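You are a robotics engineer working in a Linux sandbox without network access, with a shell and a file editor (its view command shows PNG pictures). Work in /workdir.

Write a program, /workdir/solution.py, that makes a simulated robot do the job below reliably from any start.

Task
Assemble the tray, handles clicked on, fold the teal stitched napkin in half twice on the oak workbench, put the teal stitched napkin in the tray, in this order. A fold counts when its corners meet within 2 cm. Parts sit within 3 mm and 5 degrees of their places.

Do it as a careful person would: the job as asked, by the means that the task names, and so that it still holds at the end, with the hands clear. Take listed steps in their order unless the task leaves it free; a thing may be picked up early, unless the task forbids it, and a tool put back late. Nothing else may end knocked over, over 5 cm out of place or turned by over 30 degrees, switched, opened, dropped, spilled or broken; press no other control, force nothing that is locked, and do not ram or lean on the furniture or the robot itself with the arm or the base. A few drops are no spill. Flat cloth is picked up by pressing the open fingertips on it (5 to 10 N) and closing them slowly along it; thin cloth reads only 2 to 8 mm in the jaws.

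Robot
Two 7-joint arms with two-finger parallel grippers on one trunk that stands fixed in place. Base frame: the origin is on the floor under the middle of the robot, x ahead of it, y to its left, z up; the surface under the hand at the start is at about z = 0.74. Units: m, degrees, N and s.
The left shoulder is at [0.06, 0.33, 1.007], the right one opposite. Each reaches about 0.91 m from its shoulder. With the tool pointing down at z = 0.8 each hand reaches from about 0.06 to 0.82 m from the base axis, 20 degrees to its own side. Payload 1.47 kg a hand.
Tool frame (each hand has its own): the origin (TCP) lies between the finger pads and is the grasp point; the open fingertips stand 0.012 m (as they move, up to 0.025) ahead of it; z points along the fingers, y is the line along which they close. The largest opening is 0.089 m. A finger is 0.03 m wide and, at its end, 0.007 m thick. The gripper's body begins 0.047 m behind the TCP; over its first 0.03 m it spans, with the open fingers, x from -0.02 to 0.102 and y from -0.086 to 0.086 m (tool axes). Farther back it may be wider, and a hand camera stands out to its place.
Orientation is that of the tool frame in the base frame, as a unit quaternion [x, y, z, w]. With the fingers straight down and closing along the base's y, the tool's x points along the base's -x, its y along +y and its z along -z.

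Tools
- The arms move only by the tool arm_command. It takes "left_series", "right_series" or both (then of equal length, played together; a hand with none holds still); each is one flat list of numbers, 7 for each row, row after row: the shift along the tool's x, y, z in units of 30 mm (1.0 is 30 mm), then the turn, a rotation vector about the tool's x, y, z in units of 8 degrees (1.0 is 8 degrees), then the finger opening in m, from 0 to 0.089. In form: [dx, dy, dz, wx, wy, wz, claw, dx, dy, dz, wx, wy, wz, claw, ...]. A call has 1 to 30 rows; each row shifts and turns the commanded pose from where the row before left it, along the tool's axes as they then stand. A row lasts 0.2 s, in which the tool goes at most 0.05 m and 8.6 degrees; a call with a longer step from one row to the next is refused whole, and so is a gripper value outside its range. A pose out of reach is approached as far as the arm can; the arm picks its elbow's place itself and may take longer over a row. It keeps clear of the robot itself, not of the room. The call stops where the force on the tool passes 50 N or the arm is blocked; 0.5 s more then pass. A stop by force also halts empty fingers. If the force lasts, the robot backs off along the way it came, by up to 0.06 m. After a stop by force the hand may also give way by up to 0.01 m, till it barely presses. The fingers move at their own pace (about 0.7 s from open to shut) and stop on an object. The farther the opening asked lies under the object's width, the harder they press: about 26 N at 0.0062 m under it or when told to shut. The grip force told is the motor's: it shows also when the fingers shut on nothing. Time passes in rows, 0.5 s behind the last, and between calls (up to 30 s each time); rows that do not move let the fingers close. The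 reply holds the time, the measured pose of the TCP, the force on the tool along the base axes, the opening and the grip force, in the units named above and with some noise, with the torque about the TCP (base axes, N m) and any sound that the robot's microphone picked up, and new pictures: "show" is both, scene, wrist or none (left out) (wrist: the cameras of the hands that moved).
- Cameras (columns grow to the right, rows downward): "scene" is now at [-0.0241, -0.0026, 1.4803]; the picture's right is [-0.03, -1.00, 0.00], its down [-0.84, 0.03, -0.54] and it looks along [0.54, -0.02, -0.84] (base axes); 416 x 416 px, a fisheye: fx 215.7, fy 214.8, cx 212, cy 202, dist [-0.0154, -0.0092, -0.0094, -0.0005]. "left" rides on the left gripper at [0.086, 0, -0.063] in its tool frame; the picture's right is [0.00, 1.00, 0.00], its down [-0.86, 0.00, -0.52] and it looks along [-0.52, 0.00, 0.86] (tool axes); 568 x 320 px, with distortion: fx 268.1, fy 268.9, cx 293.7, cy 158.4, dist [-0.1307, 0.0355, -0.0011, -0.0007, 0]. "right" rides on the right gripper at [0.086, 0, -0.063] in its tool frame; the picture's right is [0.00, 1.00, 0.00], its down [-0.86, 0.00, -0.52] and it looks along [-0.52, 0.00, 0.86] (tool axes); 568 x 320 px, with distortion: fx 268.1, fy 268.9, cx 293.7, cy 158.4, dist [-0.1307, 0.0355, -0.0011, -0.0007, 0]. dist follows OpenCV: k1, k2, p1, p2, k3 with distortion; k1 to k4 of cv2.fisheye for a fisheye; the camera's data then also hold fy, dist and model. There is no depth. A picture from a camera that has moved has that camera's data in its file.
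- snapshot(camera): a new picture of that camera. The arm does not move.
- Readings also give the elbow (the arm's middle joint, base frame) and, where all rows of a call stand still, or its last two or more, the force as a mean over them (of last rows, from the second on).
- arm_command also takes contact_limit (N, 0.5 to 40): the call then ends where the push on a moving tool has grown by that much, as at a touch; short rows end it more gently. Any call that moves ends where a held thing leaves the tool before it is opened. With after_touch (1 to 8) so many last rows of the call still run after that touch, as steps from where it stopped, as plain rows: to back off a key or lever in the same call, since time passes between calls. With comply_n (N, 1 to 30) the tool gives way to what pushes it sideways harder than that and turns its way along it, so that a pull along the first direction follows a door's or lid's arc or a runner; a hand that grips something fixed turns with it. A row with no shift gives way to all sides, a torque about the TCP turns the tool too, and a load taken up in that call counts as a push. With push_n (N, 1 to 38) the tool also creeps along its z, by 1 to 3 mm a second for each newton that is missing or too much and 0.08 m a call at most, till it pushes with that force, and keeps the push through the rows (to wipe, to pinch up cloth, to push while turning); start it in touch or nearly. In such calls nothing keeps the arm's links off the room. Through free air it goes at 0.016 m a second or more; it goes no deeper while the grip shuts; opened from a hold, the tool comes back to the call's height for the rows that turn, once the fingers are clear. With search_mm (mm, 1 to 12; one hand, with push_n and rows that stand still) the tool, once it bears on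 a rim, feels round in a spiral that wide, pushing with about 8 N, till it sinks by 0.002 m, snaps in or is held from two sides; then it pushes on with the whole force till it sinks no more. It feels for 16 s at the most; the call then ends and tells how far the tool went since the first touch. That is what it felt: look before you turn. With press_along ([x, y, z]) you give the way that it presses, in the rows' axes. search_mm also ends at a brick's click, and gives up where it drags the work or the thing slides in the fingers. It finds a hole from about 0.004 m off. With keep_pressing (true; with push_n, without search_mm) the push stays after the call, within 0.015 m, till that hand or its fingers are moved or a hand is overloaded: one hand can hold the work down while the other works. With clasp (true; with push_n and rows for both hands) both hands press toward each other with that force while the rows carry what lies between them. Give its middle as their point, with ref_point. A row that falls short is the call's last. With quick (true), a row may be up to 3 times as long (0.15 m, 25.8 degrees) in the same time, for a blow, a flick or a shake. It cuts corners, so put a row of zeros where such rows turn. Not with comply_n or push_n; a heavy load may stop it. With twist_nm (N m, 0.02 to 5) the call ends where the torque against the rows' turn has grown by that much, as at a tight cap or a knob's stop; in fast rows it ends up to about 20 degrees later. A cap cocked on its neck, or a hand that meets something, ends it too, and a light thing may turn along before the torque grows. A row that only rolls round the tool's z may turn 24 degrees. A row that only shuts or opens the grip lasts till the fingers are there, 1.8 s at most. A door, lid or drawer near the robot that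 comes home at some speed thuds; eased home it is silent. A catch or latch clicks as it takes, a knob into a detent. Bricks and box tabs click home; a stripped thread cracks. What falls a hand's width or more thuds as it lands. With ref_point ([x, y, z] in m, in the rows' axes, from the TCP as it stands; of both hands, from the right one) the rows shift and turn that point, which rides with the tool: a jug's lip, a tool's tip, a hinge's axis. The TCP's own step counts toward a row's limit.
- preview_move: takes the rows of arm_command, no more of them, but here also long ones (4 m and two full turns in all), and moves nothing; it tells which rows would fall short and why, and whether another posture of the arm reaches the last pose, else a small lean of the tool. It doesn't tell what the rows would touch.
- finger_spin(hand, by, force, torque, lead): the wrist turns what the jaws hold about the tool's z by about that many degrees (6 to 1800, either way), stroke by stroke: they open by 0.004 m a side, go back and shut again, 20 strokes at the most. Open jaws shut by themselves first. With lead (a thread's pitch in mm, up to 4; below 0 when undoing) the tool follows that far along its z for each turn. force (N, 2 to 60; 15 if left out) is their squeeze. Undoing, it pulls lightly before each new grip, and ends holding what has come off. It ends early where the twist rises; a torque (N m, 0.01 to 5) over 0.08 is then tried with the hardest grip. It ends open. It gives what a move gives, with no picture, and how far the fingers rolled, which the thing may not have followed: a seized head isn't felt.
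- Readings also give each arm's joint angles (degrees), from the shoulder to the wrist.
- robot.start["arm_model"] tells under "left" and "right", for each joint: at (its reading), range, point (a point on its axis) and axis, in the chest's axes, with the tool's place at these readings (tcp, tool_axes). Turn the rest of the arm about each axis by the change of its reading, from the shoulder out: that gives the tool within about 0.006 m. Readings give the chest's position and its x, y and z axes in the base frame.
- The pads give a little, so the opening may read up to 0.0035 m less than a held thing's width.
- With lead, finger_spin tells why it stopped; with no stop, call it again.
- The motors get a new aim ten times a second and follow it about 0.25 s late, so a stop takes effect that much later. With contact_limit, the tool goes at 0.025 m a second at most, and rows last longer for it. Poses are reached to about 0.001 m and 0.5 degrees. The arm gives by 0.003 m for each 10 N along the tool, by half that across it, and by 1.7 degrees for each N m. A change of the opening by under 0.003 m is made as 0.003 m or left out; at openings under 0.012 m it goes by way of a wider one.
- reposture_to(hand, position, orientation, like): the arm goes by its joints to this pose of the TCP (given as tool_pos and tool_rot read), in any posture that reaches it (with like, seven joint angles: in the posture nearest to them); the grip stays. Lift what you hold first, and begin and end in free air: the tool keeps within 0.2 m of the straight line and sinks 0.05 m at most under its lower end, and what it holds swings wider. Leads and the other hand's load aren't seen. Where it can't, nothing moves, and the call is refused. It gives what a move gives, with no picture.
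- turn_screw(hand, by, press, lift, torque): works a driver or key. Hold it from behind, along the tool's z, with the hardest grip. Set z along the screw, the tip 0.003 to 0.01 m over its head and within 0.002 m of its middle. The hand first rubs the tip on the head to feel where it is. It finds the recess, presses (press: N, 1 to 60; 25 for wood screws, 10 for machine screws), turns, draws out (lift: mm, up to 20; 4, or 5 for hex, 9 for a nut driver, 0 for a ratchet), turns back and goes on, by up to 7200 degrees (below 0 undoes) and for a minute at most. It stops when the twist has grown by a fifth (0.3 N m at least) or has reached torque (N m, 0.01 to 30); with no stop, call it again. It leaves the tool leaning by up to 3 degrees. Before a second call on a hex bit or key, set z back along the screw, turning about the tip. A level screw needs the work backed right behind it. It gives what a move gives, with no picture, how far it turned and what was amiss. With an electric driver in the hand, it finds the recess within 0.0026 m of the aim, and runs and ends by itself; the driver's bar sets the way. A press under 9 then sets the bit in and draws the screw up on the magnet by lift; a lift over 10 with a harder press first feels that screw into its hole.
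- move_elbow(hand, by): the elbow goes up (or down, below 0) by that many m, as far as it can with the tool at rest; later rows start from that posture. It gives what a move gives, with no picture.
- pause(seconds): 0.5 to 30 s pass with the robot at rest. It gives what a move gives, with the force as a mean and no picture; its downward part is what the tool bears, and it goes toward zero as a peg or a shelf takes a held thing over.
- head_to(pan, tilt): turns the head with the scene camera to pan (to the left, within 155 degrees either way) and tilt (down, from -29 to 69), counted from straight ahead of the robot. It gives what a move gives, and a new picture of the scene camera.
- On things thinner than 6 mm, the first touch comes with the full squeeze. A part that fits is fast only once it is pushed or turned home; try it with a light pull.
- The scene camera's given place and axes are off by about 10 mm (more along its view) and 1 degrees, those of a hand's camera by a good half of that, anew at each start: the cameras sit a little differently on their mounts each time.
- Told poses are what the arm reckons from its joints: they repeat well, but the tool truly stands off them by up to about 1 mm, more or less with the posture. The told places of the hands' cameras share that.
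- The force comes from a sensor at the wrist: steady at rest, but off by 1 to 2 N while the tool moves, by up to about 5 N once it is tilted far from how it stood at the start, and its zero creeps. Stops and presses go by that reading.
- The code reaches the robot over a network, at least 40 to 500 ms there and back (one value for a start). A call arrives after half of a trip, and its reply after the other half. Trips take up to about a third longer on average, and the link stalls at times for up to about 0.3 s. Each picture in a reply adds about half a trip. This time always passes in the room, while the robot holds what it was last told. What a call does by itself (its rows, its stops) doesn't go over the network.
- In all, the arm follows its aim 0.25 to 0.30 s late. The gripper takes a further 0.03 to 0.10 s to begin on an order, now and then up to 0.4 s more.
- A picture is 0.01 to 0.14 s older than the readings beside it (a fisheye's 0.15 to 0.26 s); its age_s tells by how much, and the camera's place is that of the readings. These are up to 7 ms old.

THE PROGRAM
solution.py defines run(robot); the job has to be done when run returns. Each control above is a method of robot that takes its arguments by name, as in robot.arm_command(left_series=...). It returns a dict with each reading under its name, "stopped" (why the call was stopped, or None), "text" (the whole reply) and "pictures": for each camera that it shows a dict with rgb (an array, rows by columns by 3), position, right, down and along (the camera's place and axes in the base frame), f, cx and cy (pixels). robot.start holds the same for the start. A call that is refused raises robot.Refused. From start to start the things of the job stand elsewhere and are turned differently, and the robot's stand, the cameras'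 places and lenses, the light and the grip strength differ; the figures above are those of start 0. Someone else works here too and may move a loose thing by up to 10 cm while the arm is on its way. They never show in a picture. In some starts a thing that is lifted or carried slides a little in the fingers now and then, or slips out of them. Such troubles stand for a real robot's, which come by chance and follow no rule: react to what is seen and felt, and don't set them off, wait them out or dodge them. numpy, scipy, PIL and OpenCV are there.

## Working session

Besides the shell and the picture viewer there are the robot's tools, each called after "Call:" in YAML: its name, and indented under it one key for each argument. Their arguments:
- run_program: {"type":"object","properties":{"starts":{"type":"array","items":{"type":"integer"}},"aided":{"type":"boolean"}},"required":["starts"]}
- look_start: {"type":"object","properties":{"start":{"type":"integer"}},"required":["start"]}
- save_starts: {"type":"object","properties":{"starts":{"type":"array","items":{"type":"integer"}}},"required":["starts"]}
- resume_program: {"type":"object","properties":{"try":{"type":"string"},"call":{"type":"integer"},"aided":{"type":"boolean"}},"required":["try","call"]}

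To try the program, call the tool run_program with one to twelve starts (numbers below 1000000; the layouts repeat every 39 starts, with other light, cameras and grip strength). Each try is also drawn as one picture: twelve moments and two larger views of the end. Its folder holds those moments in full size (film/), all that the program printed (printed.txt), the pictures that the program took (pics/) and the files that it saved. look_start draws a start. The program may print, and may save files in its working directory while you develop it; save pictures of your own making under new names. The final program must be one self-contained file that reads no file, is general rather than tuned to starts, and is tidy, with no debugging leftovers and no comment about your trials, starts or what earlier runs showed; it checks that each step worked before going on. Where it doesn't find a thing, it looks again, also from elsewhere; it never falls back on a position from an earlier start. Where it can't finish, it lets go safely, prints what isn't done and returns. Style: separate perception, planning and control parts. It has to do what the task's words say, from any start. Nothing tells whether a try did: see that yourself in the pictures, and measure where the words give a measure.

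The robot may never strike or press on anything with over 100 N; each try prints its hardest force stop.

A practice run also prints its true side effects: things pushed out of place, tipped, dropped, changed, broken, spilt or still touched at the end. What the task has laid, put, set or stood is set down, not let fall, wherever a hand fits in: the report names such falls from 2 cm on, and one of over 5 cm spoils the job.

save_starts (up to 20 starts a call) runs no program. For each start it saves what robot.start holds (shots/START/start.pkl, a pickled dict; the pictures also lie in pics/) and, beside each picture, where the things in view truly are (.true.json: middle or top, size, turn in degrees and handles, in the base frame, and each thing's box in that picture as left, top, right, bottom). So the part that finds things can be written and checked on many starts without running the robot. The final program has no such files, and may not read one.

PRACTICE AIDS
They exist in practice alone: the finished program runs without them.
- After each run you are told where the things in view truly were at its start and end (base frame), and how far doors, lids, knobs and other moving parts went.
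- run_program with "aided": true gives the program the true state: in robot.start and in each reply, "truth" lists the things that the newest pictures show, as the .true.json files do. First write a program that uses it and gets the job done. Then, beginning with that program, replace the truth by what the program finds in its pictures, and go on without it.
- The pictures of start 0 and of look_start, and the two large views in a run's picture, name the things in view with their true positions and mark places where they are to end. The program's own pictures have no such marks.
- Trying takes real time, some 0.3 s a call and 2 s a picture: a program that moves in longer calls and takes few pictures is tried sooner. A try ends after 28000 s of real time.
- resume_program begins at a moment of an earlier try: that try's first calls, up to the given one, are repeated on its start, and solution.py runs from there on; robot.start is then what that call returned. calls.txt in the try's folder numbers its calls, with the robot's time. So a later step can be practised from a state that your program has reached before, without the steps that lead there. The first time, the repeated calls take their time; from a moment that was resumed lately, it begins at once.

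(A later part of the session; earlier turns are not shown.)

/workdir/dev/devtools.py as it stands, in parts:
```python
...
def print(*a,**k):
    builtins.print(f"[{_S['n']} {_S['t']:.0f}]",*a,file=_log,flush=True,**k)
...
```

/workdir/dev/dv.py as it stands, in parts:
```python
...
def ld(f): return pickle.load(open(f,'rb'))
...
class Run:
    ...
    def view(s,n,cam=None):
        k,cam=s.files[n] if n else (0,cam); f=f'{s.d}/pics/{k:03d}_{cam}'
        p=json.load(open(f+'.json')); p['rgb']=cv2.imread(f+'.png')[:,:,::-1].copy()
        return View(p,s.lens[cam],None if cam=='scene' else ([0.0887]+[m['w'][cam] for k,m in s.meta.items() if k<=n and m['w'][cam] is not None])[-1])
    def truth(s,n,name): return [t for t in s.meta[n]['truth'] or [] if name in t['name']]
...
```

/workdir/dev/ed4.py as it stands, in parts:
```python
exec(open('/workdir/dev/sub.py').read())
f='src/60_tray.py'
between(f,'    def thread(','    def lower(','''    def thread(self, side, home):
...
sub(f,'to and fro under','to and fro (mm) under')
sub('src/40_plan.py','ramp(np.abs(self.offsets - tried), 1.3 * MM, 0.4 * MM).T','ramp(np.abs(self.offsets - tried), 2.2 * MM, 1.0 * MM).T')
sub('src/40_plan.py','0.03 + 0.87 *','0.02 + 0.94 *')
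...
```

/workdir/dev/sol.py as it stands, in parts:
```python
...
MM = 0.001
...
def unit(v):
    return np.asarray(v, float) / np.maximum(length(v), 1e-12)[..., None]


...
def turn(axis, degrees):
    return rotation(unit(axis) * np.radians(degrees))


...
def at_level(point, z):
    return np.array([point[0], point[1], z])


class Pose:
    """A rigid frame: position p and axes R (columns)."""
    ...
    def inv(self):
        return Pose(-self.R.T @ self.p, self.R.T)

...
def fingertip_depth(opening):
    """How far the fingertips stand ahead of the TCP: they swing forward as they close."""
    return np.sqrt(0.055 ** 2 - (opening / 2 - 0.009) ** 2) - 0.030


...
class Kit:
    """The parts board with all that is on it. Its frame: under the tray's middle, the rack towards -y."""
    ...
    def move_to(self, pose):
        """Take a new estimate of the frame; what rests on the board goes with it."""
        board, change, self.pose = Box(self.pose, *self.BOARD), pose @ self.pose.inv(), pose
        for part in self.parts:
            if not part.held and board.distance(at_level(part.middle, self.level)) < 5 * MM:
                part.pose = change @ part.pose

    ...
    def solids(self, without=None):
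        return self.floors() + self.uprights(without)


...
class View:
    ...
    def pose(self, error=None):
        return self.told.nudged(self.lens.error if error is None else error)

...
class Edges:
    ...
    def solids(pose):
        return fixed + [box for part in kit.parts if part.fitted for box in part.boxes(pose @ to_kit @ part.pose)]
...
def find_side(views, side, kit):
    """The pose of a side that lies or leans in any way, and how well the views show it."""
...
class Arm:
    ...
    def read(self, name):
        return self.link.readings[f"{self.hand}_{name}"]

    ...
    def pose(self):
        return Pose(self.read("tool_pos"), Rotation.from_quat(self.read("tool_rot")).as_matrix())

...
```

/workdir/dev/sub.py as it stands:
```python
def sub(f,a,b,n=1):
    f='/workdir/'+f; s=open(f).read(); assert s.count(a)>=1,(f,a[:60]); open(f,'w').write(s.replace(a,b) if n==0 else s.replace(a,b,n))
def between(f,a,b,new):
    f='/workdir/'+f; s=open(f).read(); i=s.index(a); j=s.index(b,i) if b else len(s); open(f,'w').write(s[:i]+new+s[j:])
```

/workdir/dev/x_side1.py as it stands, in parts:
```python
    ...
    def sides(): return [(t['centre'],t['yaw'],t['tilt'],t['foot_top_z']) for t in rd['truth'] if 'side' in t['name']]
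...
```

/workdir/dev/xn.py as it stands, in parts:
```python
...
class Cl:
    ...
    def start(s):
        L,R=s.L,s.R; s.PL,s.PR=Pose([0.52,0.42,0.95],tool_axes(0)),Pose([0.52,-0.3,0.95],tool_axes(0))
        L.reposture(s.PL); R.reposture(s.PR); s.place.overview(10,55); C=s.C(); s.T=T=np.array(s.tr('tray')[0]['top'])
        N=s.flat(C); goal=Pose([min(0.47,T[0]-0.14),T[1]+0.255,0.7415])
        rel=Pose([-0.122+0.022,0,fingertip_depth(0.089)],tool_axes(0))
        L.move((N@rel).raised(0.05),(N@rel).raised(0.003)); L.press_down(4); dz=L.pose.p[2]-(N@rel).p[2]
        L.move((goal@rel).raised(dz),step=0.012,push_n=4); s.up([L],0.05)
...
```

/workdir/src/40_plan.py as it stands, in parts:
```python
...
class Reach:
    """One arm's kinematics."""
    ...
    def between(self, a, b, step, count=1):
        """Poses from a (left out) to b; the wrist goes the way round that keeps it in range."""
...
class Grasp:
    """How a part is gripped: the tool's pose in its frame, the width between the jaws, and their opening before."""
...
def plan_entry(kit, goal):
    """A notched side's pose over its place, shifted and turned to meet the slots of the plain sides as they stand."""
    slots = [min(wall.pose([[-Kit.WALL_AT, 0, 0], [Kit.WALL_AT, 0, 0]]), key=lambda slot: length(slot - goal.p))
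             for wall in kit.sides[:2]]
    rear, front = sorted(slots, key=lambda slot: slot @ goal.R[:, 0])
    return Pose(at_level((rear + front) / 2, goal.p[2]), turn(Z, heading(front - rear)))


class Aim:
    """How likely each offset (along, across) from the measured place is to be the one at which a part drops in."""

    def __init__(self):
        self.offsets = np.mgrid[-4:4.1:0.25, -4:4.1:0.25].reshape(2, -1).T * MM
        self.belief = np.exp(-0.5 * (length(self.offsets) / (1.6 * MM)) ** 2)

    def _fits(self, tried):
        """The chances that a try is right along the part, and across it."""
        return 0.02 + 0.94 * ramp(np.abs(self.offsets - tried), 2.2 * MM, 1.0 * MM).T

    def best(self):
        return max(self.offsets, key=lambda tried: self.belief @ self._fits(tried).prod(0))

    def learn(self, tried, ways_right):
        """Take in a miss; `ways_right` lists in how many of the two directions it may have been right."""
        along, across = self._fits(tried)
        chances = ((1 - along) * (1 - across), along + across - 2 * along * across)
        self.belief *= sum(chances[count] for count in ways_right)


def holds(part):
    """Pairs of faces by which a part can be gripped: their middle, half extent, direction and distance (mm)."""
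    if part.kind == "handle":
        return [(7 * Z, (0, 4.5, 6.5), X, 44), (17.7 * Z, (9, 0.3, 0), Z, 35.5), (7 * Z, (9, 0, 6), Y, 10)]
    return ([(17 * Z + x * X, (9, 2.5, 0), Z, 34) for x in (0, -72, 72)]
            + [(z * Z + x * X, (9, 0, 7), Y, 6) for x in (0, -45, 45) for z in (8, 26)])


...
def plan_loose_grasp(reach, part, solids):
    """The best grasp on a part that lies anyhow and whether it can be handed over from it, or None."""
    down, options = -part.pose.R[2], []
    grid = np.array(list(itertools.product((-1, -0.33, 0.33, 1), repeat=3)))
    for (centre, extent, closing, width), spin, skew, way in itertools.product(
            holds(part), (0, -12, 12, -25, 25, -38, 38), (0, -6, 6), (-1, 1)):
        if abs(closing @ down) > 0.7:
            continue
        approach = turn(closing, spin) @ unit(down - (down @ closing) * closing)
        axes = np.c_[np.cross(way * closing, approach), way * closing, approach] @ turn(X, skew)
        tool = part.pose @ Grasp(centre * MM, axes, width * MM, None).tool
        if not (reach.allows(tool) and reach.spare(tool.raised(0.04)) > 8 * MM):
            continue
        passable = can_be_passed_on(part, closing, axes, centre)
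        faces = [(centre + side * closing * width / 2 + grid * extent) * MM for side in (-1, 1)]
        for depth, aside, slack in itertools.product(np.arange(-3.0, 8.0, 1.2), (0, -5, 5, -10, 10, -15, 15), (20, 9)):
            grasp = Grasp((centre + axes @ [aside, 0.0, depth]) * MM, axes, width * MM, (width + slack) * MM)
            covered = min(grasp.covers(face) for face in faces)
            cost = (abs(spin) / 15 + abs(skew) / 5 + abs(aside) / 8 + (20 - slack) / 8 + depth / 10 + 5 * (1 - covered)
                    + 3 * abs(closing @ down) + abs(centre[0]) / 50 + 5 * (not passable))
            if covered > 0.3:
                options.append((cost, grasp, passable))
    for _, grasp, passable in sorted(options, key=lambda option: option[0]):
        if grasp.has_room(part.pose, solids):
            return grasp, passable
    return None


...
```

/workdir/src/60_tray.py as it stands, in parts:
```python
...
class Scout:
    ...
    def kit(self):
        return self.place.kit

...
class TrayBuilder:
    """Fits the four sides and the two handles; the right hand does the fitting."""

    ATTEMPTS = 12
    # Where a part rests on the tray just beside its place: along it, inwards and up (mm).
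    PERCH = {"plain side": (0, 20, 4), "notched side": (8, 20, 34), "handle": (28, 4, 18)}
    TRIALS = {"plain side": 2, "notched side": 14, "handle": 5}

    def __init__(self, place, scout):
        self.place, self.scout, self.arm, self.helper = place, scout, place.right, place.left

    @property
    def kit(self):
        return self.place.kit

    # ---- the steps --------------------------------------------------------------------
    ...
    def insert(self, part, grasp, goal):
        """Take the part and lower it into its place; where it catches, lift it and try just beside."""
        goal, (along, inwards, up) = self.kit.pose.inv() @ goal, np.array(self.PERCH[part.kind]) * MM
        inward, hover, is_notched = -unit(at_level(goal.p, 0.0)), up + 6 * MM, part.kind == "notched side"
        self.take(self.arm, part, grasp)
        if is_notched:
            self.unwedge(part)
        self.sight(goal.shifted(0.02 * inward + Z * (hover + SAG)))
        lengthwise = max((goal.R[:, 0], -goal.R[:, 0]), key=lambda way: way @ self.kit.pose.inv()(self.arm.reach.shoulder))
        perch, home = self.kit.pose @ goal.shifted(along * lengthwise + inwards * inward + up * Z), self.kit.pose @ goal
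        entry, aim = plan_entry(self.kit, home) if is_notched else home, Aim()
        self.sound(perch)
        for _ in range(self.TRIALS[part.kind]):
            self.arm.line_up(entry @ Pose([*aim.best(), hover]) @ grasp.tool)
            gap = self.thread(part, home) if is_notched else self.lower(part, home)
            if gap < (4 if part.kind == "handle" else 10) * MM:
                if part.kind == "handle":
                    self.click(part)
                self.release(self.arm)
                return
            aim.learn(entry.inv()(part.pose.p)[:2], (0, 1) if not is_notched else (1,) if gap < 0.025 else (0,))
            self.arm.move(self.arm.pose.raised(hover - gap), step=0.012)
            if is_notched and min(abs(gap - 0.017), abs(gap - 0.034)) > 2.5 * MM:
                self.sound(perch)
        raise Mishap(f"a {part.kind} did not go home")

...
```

```bash
cd /workdir && cat > dev/ed5.py <<'E'
exec(open('/workdir/dev/sub.py').read())
f='src/40_plan.py'
between(f,'class Aim:','def holds(part)','')
between(f,'    for (centre, extent, closing, width), spin, skew, way in','        tool = part.pose @ Grasp(centre','''    for (centre, extent, closing, width), spin, skew, way in itertools.product(
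            holds(part), (0, -12, 12, -25, 25, -38, 38), (0, -6, 6, -12, 12, -17, 17), (-1, 1)):
        approach = turn(closing, spin) @ unit(down - (down @ closing) * closing)
        axes = np.c_[np.cross(way * closing, approach), way * closing, approach] @ turn(X, skew)
        slope = abs(axes[:, 1] @ down)
        if abs(closing @ down) > 0.7 or abs(skew) > 6 and (part.kind == "handle" or slope > abs(closing @ down)):
            continue
''')
sub(f,'''            cost = (abs(spin) / 15 + abs(skew) / 5 + abs(aside) / 8 + (20 - slack) / 8 + depth / 10 + 5 * (1 - covered)
                    + 3 * abs(closing @ down) + abs(centre[0]) / 50 + 5 * (not passable))''','''            cost = (abs(spin) / 15 + abs(skew) / (5 if part.kind == "handle" else 12) + abs(aside) / 8 + (20 - slack) / 8
                    + depth / 10 + 5 * (1 - covered) + 3 * slope + abs(centre[0]) / 50 + 5 * (not passable))''')
f='src/60_tray.py'
sub(f,'''    TRIALS = {"plain side": 2, "notched side": 14, "handle": 5}
''','''    # Where it is tried, one after the other: along it and across it (mm).
    CROSS = [(0, 0), (-1, 0), (1, 0), (0, -1), (0, 1), (-2, 0), (2, 0), (0, -2), (0, 2)]
    TRIALS = {"plain side": np.zeros((2, 2)), "notched side": 1.5 * np.array(CROSS), "handle": 1.2 * np.array(CROSS[:5])}
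''')
sub(f,"entry, aim = plan_entry(self.kit, home) if is_notched else home, Aim()","entry = plan_entry(self.kit, home) if is_notched else home")
sub(f,"for _ in range(self.TRIALS[part.kind]):","for shift in self.TRIALS[part.kind] * MM:")
sub(f,"Pose([*aim.best(), hover])","Pose([*shift, hover])")
sub(f,"            aim.learn(entry.inv()(part.pose.p)[:2], (0, 1) if not is_notched else (1,) if gap < 0.025 else (0,))\n","")
E
python3 dev/ed5.py; dev/build.sh dev dev/x_d.py; cat > dev/t5.py <<'E'
exec(open('/workdir/dev/dv.py').read())
st=ld('shots/0/start.pkl'); reach=Reach(st,'right')
for name,n,i in(('059_start27',113,2),('059_start27',189,2),('058_start4',325,3),('058_start4',365,3)):
    r=Run(name); kit=Kit(r.kit.pose)
    for s in kit.sides[:i]: s.pose=kit.pose@s.place
    if r.truth(n,'napkin tray'): T=r.truth(n,'napkin tray')[0]; kit.move_to(Pose(at_level(T['centre'],r.kit.level),turn(Z,T['yaw']+90)))
    s=kit.sides[i]; s.pose,sc=find_side([r.view(k) for k,c in r.pics if k<=n and c=='right'][-3:],s,kit)
    t=time.time(); g=plan_loose_grasp(reach,s,kit.solids(s))
    if g:
        T=s.pose@g[0].tool; tips=T([[0,y,fingertip_depth(0.034)] for y in(-.017,.017)])
        print(name,round(s.pose.tilt),g[1],g[0].width,g[0].opening,'tool z',T.R[:,2],'tips over board',(tips[:,2]-kit.level)*1000-6,round(time.time()-t,1))
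    else: print(name,None)
E
python3 dev/t5.py; grep -E "Mishap|find_side|plan_loose|plan_drag" runs/060_start17/log.txt | cut -c1-150 | head -24
```

```text
059_start27 78 True 0.034 0.054 tool z [ 0.    0.2  -0.98] tips over board [10.77  3.9 ] 0.7
059_start27 None
058_start4 66 True 0.034 0.054 tool z [-0.    0.13 -0.99] tips over board [6.79 2.53] 0.9
058_start4 67 True 0.034 0.054 tool z [-0.    0.11 -0.99] tips over board [6.13 2.32] 0.8
[61 100] Mishap: a plain side slipped out of the fingers.
[79 123] < find_side score 0.76 [641.9, -235.7, 744.3] yaw -179.5 tilt 20.4 err [-0.1, -6.8, -0.8] true yaw 0.0 tilt 34 (0.7s)
[87 132] < find_side score 0.74 [642.2, -235.1, 744.6] yaw -179.8 tilt 16.3 err [0.2, -7.3, -0.1] true yaw 0.0 tilt 34 (0.7s)
[87 132] < plan_loose_grasp None (9.9s)
[87 132] < plan_drag [642.2, -230.3, 802.3] [ 0.  0. -1.] [20.0, 0.0, 0.0] (1.0s)
[90 150] Mishap: the fingers missed a plain side.
[108 175] < find_side score 1.02 [644.5, -257.6, 763.1] yaw 176.5 tilt 105.2 err [-0.4, -2.2, 0.6] true yaw -4.0 tilt 90 (0.7s)
[114 182] < find_side score 1.03 [644.0, -257.2, 763.0] yaw 176.8 tilt 103.1 err [-1.0, -1.7, 1.2] true yaw -4.0 tilt 90 (0.7s)
[114 182] < plan_loose_grasp None (3.3s)
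[114 182] < plan_drag [645.0, -240.7, 787.7] [ 0.  0. -1.] [-20.0, 0.0, 0.0] (0.7s)
[129 207] < find_side score 1.02 [626.6, -257.1, 764.0] yaw 176.7 tilt 112.4 err [0.6, -1.4, 1.6] true yaw -4.0 tilt 107 (0.6s)
[135 213] < find_side score 1.04 [626.3, -257.3, 763.8] yaw 176.8 tilt 108.4 err [0.2, -1.2, 2.5] true yaw -4.0 tilt 107 (0.7s)
[135 213] < plan_loose_grasp None (2.6s)
[135 213] < plan_drag [627.2, -241.2, 787.4] [ 0.  0. -1.] [-20.0, 0.0, 0.0] (0.8s)
[150 239] < find_side score 0.97 [607.9, -254.6, 763.0] yaw 179.6 tilt 114.9 err [0.0, -1.2, 0.9] true yaw -1.0 tilt 110 (0.6s)
[156 246] < find_side score 1.00 [607.6, -254.7, 762.6] yaw 179.6 tilt 112.8 err [-0.2, -1.1, 1.1] true yaw -1.0 tilt 110 (0.6s)
[156 246] < plan_loose_grasp None (1.7s)
[156 246] < plan_drag [607.8, -239.1, 785.3] [ 0.  0. -1.] [-20.0, 0.0, 0.0] (0.7s)
[171 270] < find_side score 0.89 [593.7, -253.3, 762.7] yaw 179.7 tilt 108.8 err [-0.2, -1.2, 3.2] true yaw 0.0 tilt 109 (0.6s)
[179 279] < find_side score 0.89 [594.1, -253.6, 763.8] yaw 179.8 tilt 110.5 err [0.1, -1.7, 3.8] true yaw 0.0 tilt 109 (0.7s)
[179 279] < plan_loose_grasp False w 34.0 op 54.0 tip [72.0, -1.8, 17.0] z [-0.01 -1.    0.  ] roll -22 (1.0s)
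[184 288] Mishap: the fingers missed a plain side.
[198 307] < find_side score 0.97 [597.4, -263.9, 761.2] yaw -170.8 tilt 89.8 err [-0.4, -2.1, 3.3] true yaw 9.0 tilt 90 (0.6s)
[204 314] < find_side score 0.98 [596.8, -263.7, 761.1] yaw 9.0 tilt 90.8 err [-0.9, -1.9, 2.9] true yaw 9.0 tilt 90 (0.6s)
```

```bash
cd /workdir && wc -l src/*.py && cat dev/build.sh && cat src/00_head.py src/10_kit.py
```

```text
   160 src/00_head.py
   113 src/10_kit.py
   226 src/20_camera.py
   401 src/30_find.py
    82 src/35_cloth.py
   268 src/40_plan.py
    62 src/45_cloth_plan.py
   220 src/50_control.py
   524 src/60_tray.py
   281 src/70_napkin.py
    24 src/90_run.py
  2361 total
#!/bin/bash
# usage: build.sh            final build
#        build.sh dev [x.py] build with logging (and an experiment)
cd /workdir
if [ -z "$1" ]; then cat src/*.py > solution.py; else shift; cat src/*.py dev/devtools.py "$@" > solution.py; fi
cat src/*.py > dev/sol.py
python3 -m py_compile solution.py
"""Assemble the napkin tray, click its handles on, fold the napkin twice and lay it in the tray.

Lengths are in metres and angles in degrees; the outlines of parts are listed in millimetres.
"""
import functools
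import itertools

import cv2
import numpy as np
from scipy.ndimage import map_coordinates
from scipy.optimize import least_squares
from scipy.spatial.transform import Rotation

MM = 0.001
X, Y, Z = np.eye(3)
RANDOM = np.random.default_rng(0)


class Failed(Exception):
    """The job cannot go on."""


class Mishap(Exception):
    """One attempt at a step went wrong; the step may be tried again."""


# ======================================================================================
# Geometry
# ======================================================================================
def length(v):
    return np.linalg.norm(v, axis=-1)


def unit(v):
    return np.asarray(v, float) / np.maximum(length(v), 1e-12)[..., None]


def rotation(vector):
    return cv2.Rodrigues(np.asarray(vector, float))[0]


def rotation_vector(matrix):
    return Rotation.from_matrix(matrix).as_rotvec()


def turn(axis, degrees):
    return rotation(unit(axis) * np.radians(degrees))


def wrap(degrees):
    return (degrees + 180.0) % 360.0 - 180.0


def heading(v):
    return np.degrees(np.arctan2(v[1], v[0]))


def direction(degrees):
    return np.array([np.cos(np.radians(degrees)), np.sin(np.radians(degrees)), 0.0])


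def angle_between(a, b):
    return np.degrees(np.arccos(np.clip(unit(a) @ unit(b), -1.0, 1.0)))


def at_level(point, z):
    return np.array([point[0], point[1], z])


class Pose:
    """A rigid frame: position p and axes R (columns)."""

    def __init__(self, p=(0, 0, 0), R=np.eye(3)):
        self.p, self.R = np.array(p, float), np.array(R, float)

    def __matmul__(self, other):
        return Pose(self.p + self.R @ other.p, self.R @ other.R)

    def __call__(self, points):
        return np.asarray(points, float) @ self.R.T + self.p

    def inv(self):
        return Pose(-self.R.T @ self.p, self.R.T)

    def shifted(self, shift):
        return Pose(self.p + shift, self.R)

    def raised(self, height):
        return self.shifted(Z * height)

    def turned(self, axis, degrees, about=None):
        about = self.p if about is None else about
        R = turn(axis, degrees)
        return Pose(about + R @ (self.p - about), R @ self.R)

    def nudged(self, six):
        """This pose after a small shift and turn given in its own axes."""
        return self @ Pose(six[:3], rotation(six[3:6]))

    def reversed(self):
        """This pose turned half round about its own z."""
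        return Pose(self.p, self.R * [-1, -1, 1])

    def upright(self):
        return Pose(self.p, turn(Z, self.yaw))

    @property
    def yaw(self):
        return heading(self.R[:, 0])

    @property
    def tilt(self):
        return angle_between(self.R[:, 2], Z)


def tool_axes(facing, pitch=0.0):
    """Fingers down, the camera's side towards `facing`; pitch swings the fingertips that way."""
    return turn(Z, facing) @ np.diag([1.0, -1.0, -1.0]) @ turn(Y, pitch)


class Box:
    """A solid block between two corners (mm) of a frame."""

    def __init__(self, frame, corner, opposite):
        corner, opposite = np.array(corner) * MM, np.array(opposite) * MM
        self.pose, self.half = frame @ Pose((corner + opposite) / 2), np.abs(opposite - corner) / 2
        self.to_own, extent = self.pose.inv(), np.abs(self.pose.R) @ self.half
        self.low, self.high = self.pose.p - extent, self.pose.p + extent

    def distance(self, points):
        """How far the points are outside the block; below zero inside it."""
        excess = np.abs(self.to_own(points)) - self.half
        return length(np.maximum(excess, 0.0)) + np.minimum(excess.max(-1), 0.0)

    def hides(self, eye, points):
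        start = self.to_own(eye)
        step = self.to_own(points) - start
        step[np.abs(step) < 1e-9] = 1e-9
        near, far = (-self.half - start) / step, (self.half - start) / step
        enter, leave = np.minimum(near, far).max(-1), np.maximum(near, far).min(-1)
        return (enter < leave) & (enter > 0) & ((1 - enter) * length(step) > 2 * MM)

    def skin(self, spacing):
        ticks = [np.linspace(-h, h, int(np.ceil(2 * h / spacing)) + 1) for h in self.half]
        grid = np.stack(np.meshgrid(*ticks), -1).reshape(-1, 3)
        return self.pose(grid[(np.abs(grid) > self.half - 1e-9).any(1)])


def hidden_by(boxes, eye, points):
    hidden = np.zeros(np.shape(points)[:-1], bool)
    for box in boxes:
        hidden |= box.hides(eye, points)
    return hidden


def keeps_clear(points, boxes, margin):
    """Whether all the points are at least the margin away from all the boxes."""
    low, high = points.min(0) - margin, points.max(0) + margin
    return not any((box.low < high).all() and (box.high > low).all() and box.distance(points).min() < margin
                   for box in boxes)


# ======================================================================================
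# Models of the gripper and of the tray kit
# ======================================================================================
BENCH_LEVEL = 0.74
WIDE_OPEN = 0.089
CAMERA_SEAT = Pose([0.086, 0.0, -0.063], np.array([[0, 1, 0], [-0.8549, 0, -0.5188], [-0.5188, 0, 0.8549]]).T)


def fingertip_depth(opening):
    """How far the fingertips stand ahead of the TCP: they swing forward as they close."""
    return np.sqrt(0.055 ** 2 - (opening / 2 - 0.009) ** 2) - 0.030


def finger_boxes(tool, opening):
    tip, inner = fingertip_depth(opening) / MM, opening / 2 / MM
    steps = [(15, 7, tip, tip - 17), (15, 11.5, tip - 17, tip - 40), (17, 25, tip - 40, tip - 57), (19, 38, tip - 57, -47)]
    return [Box(tool, (-half, side * inner, front), (half, side * (inner + thickness), back))
            for half, thickness, front, back in steps for side in (-1, 1)]


def body_boxes(tool):
    return [Box(tool, (-20, -86, -47), (20, 86, -77)), Box(tool, (20, -50, -47), (106, 50, -90)),
            Box(tool, (-48, -60, -77), (55, 60, -270))]


@functools.lru_cache(maxsize=64)
def gripper_outline(opening):
    """Points on the gripper's surface, in the tool frame."""
    return np.concatenate([box.skin(5 * MM) for box in finger_boxes(Pose(), opening)]
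                          + [box.skin(20 * MM) for box in body_boxes(Pose())])


class Part:
    """A side or a handle. Its frame: the middle of its lower edge, x along it, z up."""

    SHAPES = {
        "plain side": [((-98, -3, 0), (98, 3, 34))],
        "notched side": [((-98, -3, 0), (98, 3, 34)), ((22.5, -3, 34), (46, 3, 42)), ((-46, -3, 34), (-22.5, 3, 42))],
        "handle": [((-22, -5, 0), (22, 5, 14)), ((14.5, -2.5, 14), (19.5, 2.5, 33)),
                   ((-19.5, -2.5, 14), (-14.5, 2.5, 33)), ((-17, -2.5, 30.5), (17, 2.5, 35.5))]}

    def __init__(self, kind, pose, place=None):
        self.kind, self.pose, self.place = kind, pose, place
        self.fitted = self.held = self.clicked = False
        self.misses = 0
        self.outline = np.concatenate([box.skin(6 * MM) for box in self.boxes(Pose())])
        self.thickness = 10 * MM if kind == "handle" else 6 * MM
        self.centre = Z * 17 * MM

    def boxes(self, pose=None):
        return [Box(pose or self.pose, *corners) for corners in self.SHAPES[self.kind]]

    @property
    def middle(self):
        return self.pose(self.centre)


class Kit:
    """The parts board with all that is on it. Its frame: under the tray's middle, the rack towards -y."""

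    BOARD, BASE = ((-110, -385, 0), (110, 115, 6)), ((-106, -106, 6), (106, 106, 14))
    RACK, LEVELS = (-145, -191, -237, -283), (0, 6, 10, 14)
    FLOOR, WALL_AT, WALL_TOP = 14 * MM, 83 * MM, 44 * MM
    SEATS = (Pose([0, 0.083, 0.034]), Pose([0, -0.083, 0.034]))

    def __init__(self, pose):
        self.pose, self.handles = pose, []
        orders = [("plain side", self.RACK[1], 90), ("plain side", self.RACK[3], -90),
                  ("notched side", self.RACK[0], 180), ("notched side", self.RACK[2], 0)]
        self.sides = [Part(kind, pose @ Pose([0, y * MM, 6 * MM]),
                           Pose(R=turn(Z, yaw)) @ Pose([0, -self.WALL_AT, 10 * MM])) for kind, y, yaw in orders]

    @property
    def level(self):
        return self.pose.p[2]

    @property
    def parts(self):
        return self.sides + self.handles

    def move_to(self, pose):
        """Take a new estimate of the frame; what rests on the board goes with it."""
        board, change, self.pose = Box(self.pose, *self.BOARD), pose @ self.pose.inv(), pose
        for part in self.parts:
            if not part.held and board.distance(at_level(part.middle, self.level)) < 5 * MM:
                part.pose = change @ part.pose

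    def floors(self):
        bench = Box(Pose([0, 0, self.level]), (-2000, -2000, -200), (2000, 2000, 0))
        return [bench, Box(self.pose, *self.BOARD), Box(self.pose, *self.BASE)]

    def floor_under(self, points):
        """The level of the bench, the board or the base under each point."""
        x, y, _ = np.moveaxis(self.pose.inv()(points) / MM, -1, 0)
        on_base, on_board = np.maximum(np.abs(x), np.abs(y)) < 96, (np.abs(x) < 108) & (y > -383) & (y < 113)
        return self.level + np.select([on_base, on_board], [14, 6], 0) * MM

    def settled(self, part, pose):
        """The pose, lifted out of the floor under it if it sinks in a little."""
        points = pose(part.outline)
        return pose.raised(np.clip((self.floor_under(points) - points[:, 2]).max(), 0.0, 2.5 * MM))

    def uprights(self, without=None):
        blocks = [((47 * a, y + 3.6 * b, 6), (63 * a, y + 8.8 * b, 18))
                  for y in self.RACK for a in (-1, 1) for b in (-1, 1)]
        pegs = [((32 * a, -338, 6), (64 * a, -332, 22)) for a in (-1, 1)]
        return ([Box(self.pose, *corners) for corners in blocks + pegs]
                + [box for part in self.parts if part is not without for box in part.boxes()])

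    def solids(self, without=None):
        return self.floors() + self.uprights(without)
```

```bash
cd /workdir && cat src/40_plan.py
```

```text
# ======================================================================================
# Planning: what an arm can reach, where it looks from, how it grips and which way it goes
# ======================================================================================
class Reach:
    """One arm's kinematics."""

    WRIST_BACK, WRIST_OFFSET, STRETCH = 0.247, 0.076, 0.6485

    def __init__(self, readings, hand):
        model = readings["arm_model"][hand]
        chest = Pose(readings["chest position"], np.array(readings["chest axes"]).T)
        self.points, self.axes = chest(model["point"]), unit(model["axis"]) @ chest.R.T
        self.shoulder, self.zero_angles = self.points[0], np.radians(model["at"])
        self.zero_tool = chest @ Pose(model["tcp"], np.array(model["tool_axes"]).T)
        self.limits = np.array(model["range"], float)

    def to_wrist(self, pose):
        return pose.p - self.WRIST_BACK * pose.R[:, 2] - self.shoulder

    def spare(self, pose):
        """How much farther the arm could stretch at this pose of the tool."""
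        v = self.to_wrist(pose)
        along = v @ pose.R[:, 2]
        return self.STRETCH - np.hypot(along, np.sqrt(max(v @ v - along ** 2, 0.0)) - self.WRIST_OFFSET)

    def roll(self, pose):
        """The tool's turn away from facing straight out from the shoulder."""
        return wrap(self._split(pose.R)[0] - heading(self.to_wrist(pose)))

    @staticmethod
    def _split(R):
        """Axes as (facing, lean): the upright tool's heading and the turn that leans it."""
        axis = np.array([R[1, 2], -R[0, 2], 0.0])
        lean = unit(axis) * np.arctan2(length(axis), -R[2, 2])
        return heading(rotation(lean).T @ R[:, 0]), lean

    def _forward(self, angles):
        frame, points, axes = Pose(), [], []
        for point, axis, angle in zip(self.points, self.axes, angles - self.zero_angles):
            points.append(frame(point))
            axes.append(frame.R @ axis)
            R = rotation(axis * angle)
            frame = frame @ Pose(point - R @ point, R)
        return frame @ self.zero_tool, np.array(points), np.array(axes)

    def angles(self, goal):
        """Joint angles for the pose with the elbow straight up, whatever the joints' limits."""
        angles = np.radians([heading(self.to_wrist(goal)), 20.0, 0.0, 110.0, 0.0, 50.0, -self.roll(goal)])
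        for _ in range(40):
            tool, points, axes = self._forward(angles)
            error = np.r_[goal.p - tool.p, 0.3 * rotation_vector(goal.R @ tool.R.T)]
            if length(error) < 2 * MM:
                break
            jacobian = np.r_[np.cross(axes, tool.p - points).T, 0.3 * axes.T] * [1, 1, 0, 1, 1, 1, 1]
            step = jacobian.T @ np.linalg.solve(jacobian @ jacobian.T + 1e-4 * np.eye(6), error)
            angles = angles + step * min(1.0, 0.3 / max(np.abs(step).max(), 1e-9))
        return np.degrees(angles)

    def nearly_allows(self, pose):
        return self.spare(pose) > 3 * MM and abs(self.roll(pose)) < 150

    def allows(self, pose):
        if not self.nearly_allows(pose):
            return False
        angles = self.angles(pose)
        return bool(np.all((angles > self.limits[:, 0] + 1) & (angles < self.limits[:, 1] - 1)) and abs(angles[6]) < 155)

    def between(self, a, b, step, count=1):
        """Poses from a (left out) to b; the wrist goes the way round that keeps it in range."""
        (facing, lean_a), (facing_b, lean_b) = self._split(a.R), self._split(b.R)
        swing = self.roll(b) - self.roll(a)
        swing += wrap(facing_b - facing - swing)
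        angle = abs(swing) + np.degrees(length(lean_b - lean_a))
        count = int(max(count, np.ceil(length(b.p - a.p) / step), np.ceil(angle / 8.0)))
        return [Pose(a.p + t * (b.p - a.p), rotation(lean_a + t * (lean_b - lean_a)) @ tool_axes(facing + t * swing))
                for t in np.arange(1, count + 1) / count]

    def leaned_in(self, pose, about, spare=0.012):
        """The pose, leaned about a point towards the shoulder as far as the reach needs."""
        axis = np.cross(Z, at_level(self.shoulder - about, 0.0))
        for degrees in range(0, 60, 4):
            leaned = pose.turned(axis, degrees, about)
            if self.spare(leaned) > spare:
                break
        return leaned


def plan_view(reach, outline, solids, target, distance, facing, slant=0.0, aside=0.0):
    """A pose from which the hand camera looks at the target; `slant` tips its view towards `facing`."""
    sight, axes = unit(CAMERA_SEAT.R[:, 2] + 0.12 * X), tool_axes(facing, slant + 25.0)
    for farther in np.arange(0.0, 0.2, 0.015):
        pose = Pose(target - axes @ (CAMERA_SEAT.p + sight * (distance + farther) + aside * Y), axes)
        pose = reach.leaned_in(pose, target)
        if keeps_clear(pose(outline), solids, 0.02):
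            break
    return pose


def plan_route(reach, start, goal, outline, solids, margin=8 * MM):
    """Waypoints to the goal: straight if that is clear, else over what is in the way, as low as may be."""
    def clear(a, b):
        return all(keeps_clear(pose(outline), solids, margin) for pose in [a] + reach.between(a, b, 0.015))

    if clear(start, goal):
        return [goal]
    for rise in np.arange(0.0, 0.16, 0.012):
        level = max(start.p[2], goal.p[2]) + rise
        up, over = (Pose(at_level(pose.p, level), pose.R) for pose in (start, goal))
        if clear(up, over):
            break
    return [up, over, goal]


class Grasp:
    """How a part is gripped: the tool's pose in its frame, the width between the jaws, and their opening before."""

    def __init__(self, tip, axes, width, opening):
        self.tool = Pose(tip - axes[:, 2] * fingertip_depth(width), axes)
        self.width, self.opening = width, opening

    def has_room(self, pose, solids):
        """Whether the gripper, open and shut, is clear of the solids with the part at this pose."""
        tool = pose @ self.tool
        return all(keeps_clear(tool(gripper_outline(opening)), solids, MM) for opening in (self.width, self.opening))

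    def covers(self, points):
        """The share of these points of the part that lie between the pads."""
        local = self.tool.inv()(points)
        return np.mean((np.abs(local[:, 0]) < 14.5 * MM) & (local[:, 2] < fingertip_depth(self.width) - 0.7 * MM))


def top_grasp(part, offset, facing=0.0, lean=0.0, low=None):
    """A grip across the part's thickness from over its top; `low` is the height of the fingertips on it."""
    low = low or (2.5 * MM if part.kind == "handle" else 12 * MM)
    tip = [offset, 0.0, low + 0.015 * abs(np.sin(np.radians(lean)))]
    return Grasp(tip, tool_axes(facing, lean), part.thickness, part.thickness + 0.02)


def plan_fitting(reach, part, place, solids):
    """A grasp with which the part can be taken as it stands and put in its place, and the pose to put it at."""
    if part.pose.tilt > (25 if part.kind == "handle" else 50):
        return None
    is_side = part.kind != "handle"
    offsets = (0.0, -0.02, 0.02, -0.04, 0.04, -0.06, 0.06) if is_side else (0.0,)
    lows = (12 * MM, 21 * MM) if is_side else (2.5 * MM, 7 * MM)
    options = []
    for offset, facing, lean, low in itertools.product(offsets, (0, 180), range(-16, 49, 8), lows):
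        grasp = top_grasp(part, offset, facing, lean, low)
        pick = part.pose @ grasp.tool
        if not (reach.nearly_allows(pick) and reach.nearly_allows(pick.raised(0.05))):
            continue
        for goal, tilt in itertools.product((place, place.reversed()), (0, -3, 3, -5, 5) if part.kind == "plain side" else (0,)):
            goal = goal.turned(goal.R[:, 0], tilt)
            put = goal @ grasp.tool
            if reach.nearly_allows(put) and reach.nearly_allows(put.raised(0.06)):
                stretch = max(0.02 - min(reach.spare(pick), reach.spare(put)), 0.0)
                cost = (abs(offset) / 0.02 + abs(lean) / 16 + abs(tilt) / 2 + 3 * (low > lows[0]) + stretch / 0.008
                        + (reach.roll(pick) / 90) ** 2 + (reach.roll(put) / 90) ** 2)
                options.append((cost, grasp, goal))
    for _, grasp, goal in sorted(options, key=lambda option: option[0])[:150]:
        if all(grasp.has_room(pose, solids) and reach.allows(pose @ grasp.tool) for pose in (part.pose, goal)):
            return grasp, goal
    return None


def plan_entry(kit, goal):
    """A notched side's pose over its place, shifted and turned to meet the slots of the plain sides as they stand."""
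    slots = [min(wall.pose([[-Kit.WALL_AT, 0, 0], [Kit.WALL_AT, 0, 0]]), key=lambda slot: length(slot - goal.p))
             for wall in kit.sides[:2]]
    rear, front = sorted(slots, key=lambda slot: slot @ goal.R[:, 0])
    return Pose(at_level((rear + front) / 2, goal.p[2]), turn(Z, heading(front - rear)))


def holds(part):
    """Pairs of faces by which a part can be gripped: their middle, half extent, direction and distance (mm)."""
    if part.kind == "handle":
        return [(7 * Z, (0, 4.5, 6.5), X, 44), (17.7 * Z, (9, 0.3, 0), Z, 35.5), (7 * Z, (9, 0, 6), Y, 10)]
    return ([(17 * Z + x * X, (9, 2.5, 0), Z, 34) for x in (0, -72, 72)]
            + [(z * Z + x * X, (9, 0, 7), Y, 6) for x in (0, -45, 45) for z in (8, 26)])


def can_be_passed_on(part, closing, axes, centre):
    """Whether a grip leaves the other hand room to take the part from over its top."""
    if part.kind == "handle":
        return closing is X and axes[2, 0] < 0 and -0.12 < axes[2, 2] < 0.45
    return closing is Z and abs(axes[0, 2]) < 0.3 and centre @ axes[:, 0] > -1


def plan_loose_grasp(reach, part, solids):
    """The best grasp on a part that lies anyhow and whether it can be handed over from it, or None."""
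    down, options = -part.pose.R[2], []
    grid = np.array(list(itertools.product((-1, -0.33, 0.33, 1), repeat=3)))
    for (centre, extent, closing, width), spin, skew, way in itertools.product(
            holds(part), (0, -12, 12, -25, 25, -38, 38), (0, -6, 6, -12, 12, -17, 17), (-1, 1)):
        approach = turn(closing, spin) @ unit(down - (down @ closing) * closing)
        axes = np.c_[np.cross(way * closing, approach), way * closing, approach] @ turn(X, skew)
        slope = abs(axes[:, 1] @ down)
        if abs(closing @ down) > 0.7 or abs(skew) > 6 and (part.kind == "handle" or slope > abs(closing @ down)):
            continue
        tool = part.pose @ Grasp(centre * MM, axes, width * MM, None).tool
        if not (reach.allows(tool) and reach.spare(tool.raised(0.04)) > 8 * MM):
            continue
        passable = can_be_passed_on(part, closing, axes, centre)
        faces = [(centre + side * closing * width / 2 + grid * extent) * MM for side in (-1, 1)]
        for depth, aside, slack in itertools.product(np.arange(-3.0, 8.0, 1.2), (0, -5, 5, -10, 10, -15, 15), (20, 9)):
            grasp = Grasp((centre + axes @ [aside, 0.0, depth]) * MM, axes, width * MM, (width + slack) * MM)
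            covered = min(grasp.covers(face) for face in faces)
            cost = (abs(spin) / 15 + abs(skew) / (5 if part.kind == "handle" else 12) + abs(aside) / 8 + (20 - slack) / 8
                    + depth / 10 + 5 * (1 - covered) + 3 * slope + abs(centre[0]) / 50 + 5 * (not passable))
            if covered > 0.3:
                options.append((cost, grasp, passable))
    for _, grasp, passable in sorted(options, key=lambda option: option[0]):
        if grasp.has_room(part.pose, solids):
            return grasp, passable
    return None


def plan_drag(reach, part, kit):
    """Where shut fingertips press on a part that can't be gripped, and the shift that gives it more room."""
    points, uprights = part.pose(part.outline), kit.uprights(part)
    steps = [floor for floor in kit.floors() if floor.high[2] > points[:, 2].min() + 3 * MM
             and floor.distance(at_level(points.mean(0), floor.high[2])) > 0.02]

    def room(shift):
        return min(box.distance(points + shift).min() for box in uprights + steps)

    def worth(shift):
        far = length((part.middle + shift - reach.shoulder)[:2])
        return min(room(shift), 0.035) - 0.3 * max(far - 0.66, 0.33 - far, 0.0) - 0.1 * length(shift)

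    shifts = [direction(way) * distance for way in range(0, 360, 20) for distance in (0.02, 0.04, 0.07, 0.11)]
    shifts = [shift for shift in shifts
              if all(room(shift * t) > min(room(0.0) - MM, 2 * MM) for t in np.linspace(0.1, 1.0, 10))]
    spots = [(0, 7), (0, 14), (-12, 7), (12, 7)] if part.kind == "handle" else [(0, 17), (-50, 17), (50, 17)]
    for shift, (x, z), turned in itertools.product(sorted(shifts, key=worth, reverse=True)[:6], spots, (0, -45, 45, -90, 90)):
        spot = part.pose([x * MM, 0.0, z * MM])
        spot[2] = points[length((points - spot)[:, :2]) < 9 * MM, 2].max()
        tool = Pose(spot + Z * fingertip_depth(0.0), tool_axes(heading(spot - reach.shoulder) + turned))
        tool = reach.leaned_in(tool, spot)
        if all(reach.allows(pose) and keeps_clear(pose(gripper_outline(0.0)), uprights, 2 * MM)
               for pose in (tool, tool.shifted(shift / 2), tool.shifted(shift))):
            return tool, shift
    raise Mishap(f"there is no room to get at a {part.kind}")


def plan_handover(part, grasp):
    """How the right hand holds the part out over a spot of the bench, and the left hand's grasp on it there."""
    held = Pose(Z * 0.06, turn(X, -0.55 * angle_between(-grasp.tool.R[:, 2], Z)))
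    held = max((held, held.reversed()), key=lambda pose: (pose @ grasp.tool).p[2] - pose(part.centre)[2])
    if part.kind == "handle":
        return held, top_grasp(part, 0.0, 0 if held.R[0, 0] > 0 else 180, low=4 * MM)
    away = -np.sign(grasp.tool.R[0, 0])
    offset = grasp.tool(Z * 0.024)[0] + away * 0.07
    return held, top_grasp(part, offset, 0 if away > 0 else 180, low=14 * MM)


def plan_spot(bench, kit, part, needs):
    """A free place in the middle of the bench; `needs` pairs arms' reaches with tool poses counted from that place."""
    points, room = bench
    needed = 0.07 if part.kind == "handle" else 0.125
    for other in kit.parts:
        if other is not part:
            room = np.minimum(room, length((points - other.middle)[:, :2]) - (0.02 if other.kind == "handle" else 0.1))
    cost = length((points[:, :2] - [0.42, -0.06]) * [1.5, 1.0]) + 10 * np.maximum(needed - room, 0.0)
    spots = [at_level(points[k], kit.level) for k in np.argsort(cost)[:1500:5]]
    return next((spot for spot in spots if all(reach.allows(tool.shifted(spot)) for reach, tool in needs)), spots[0])
```

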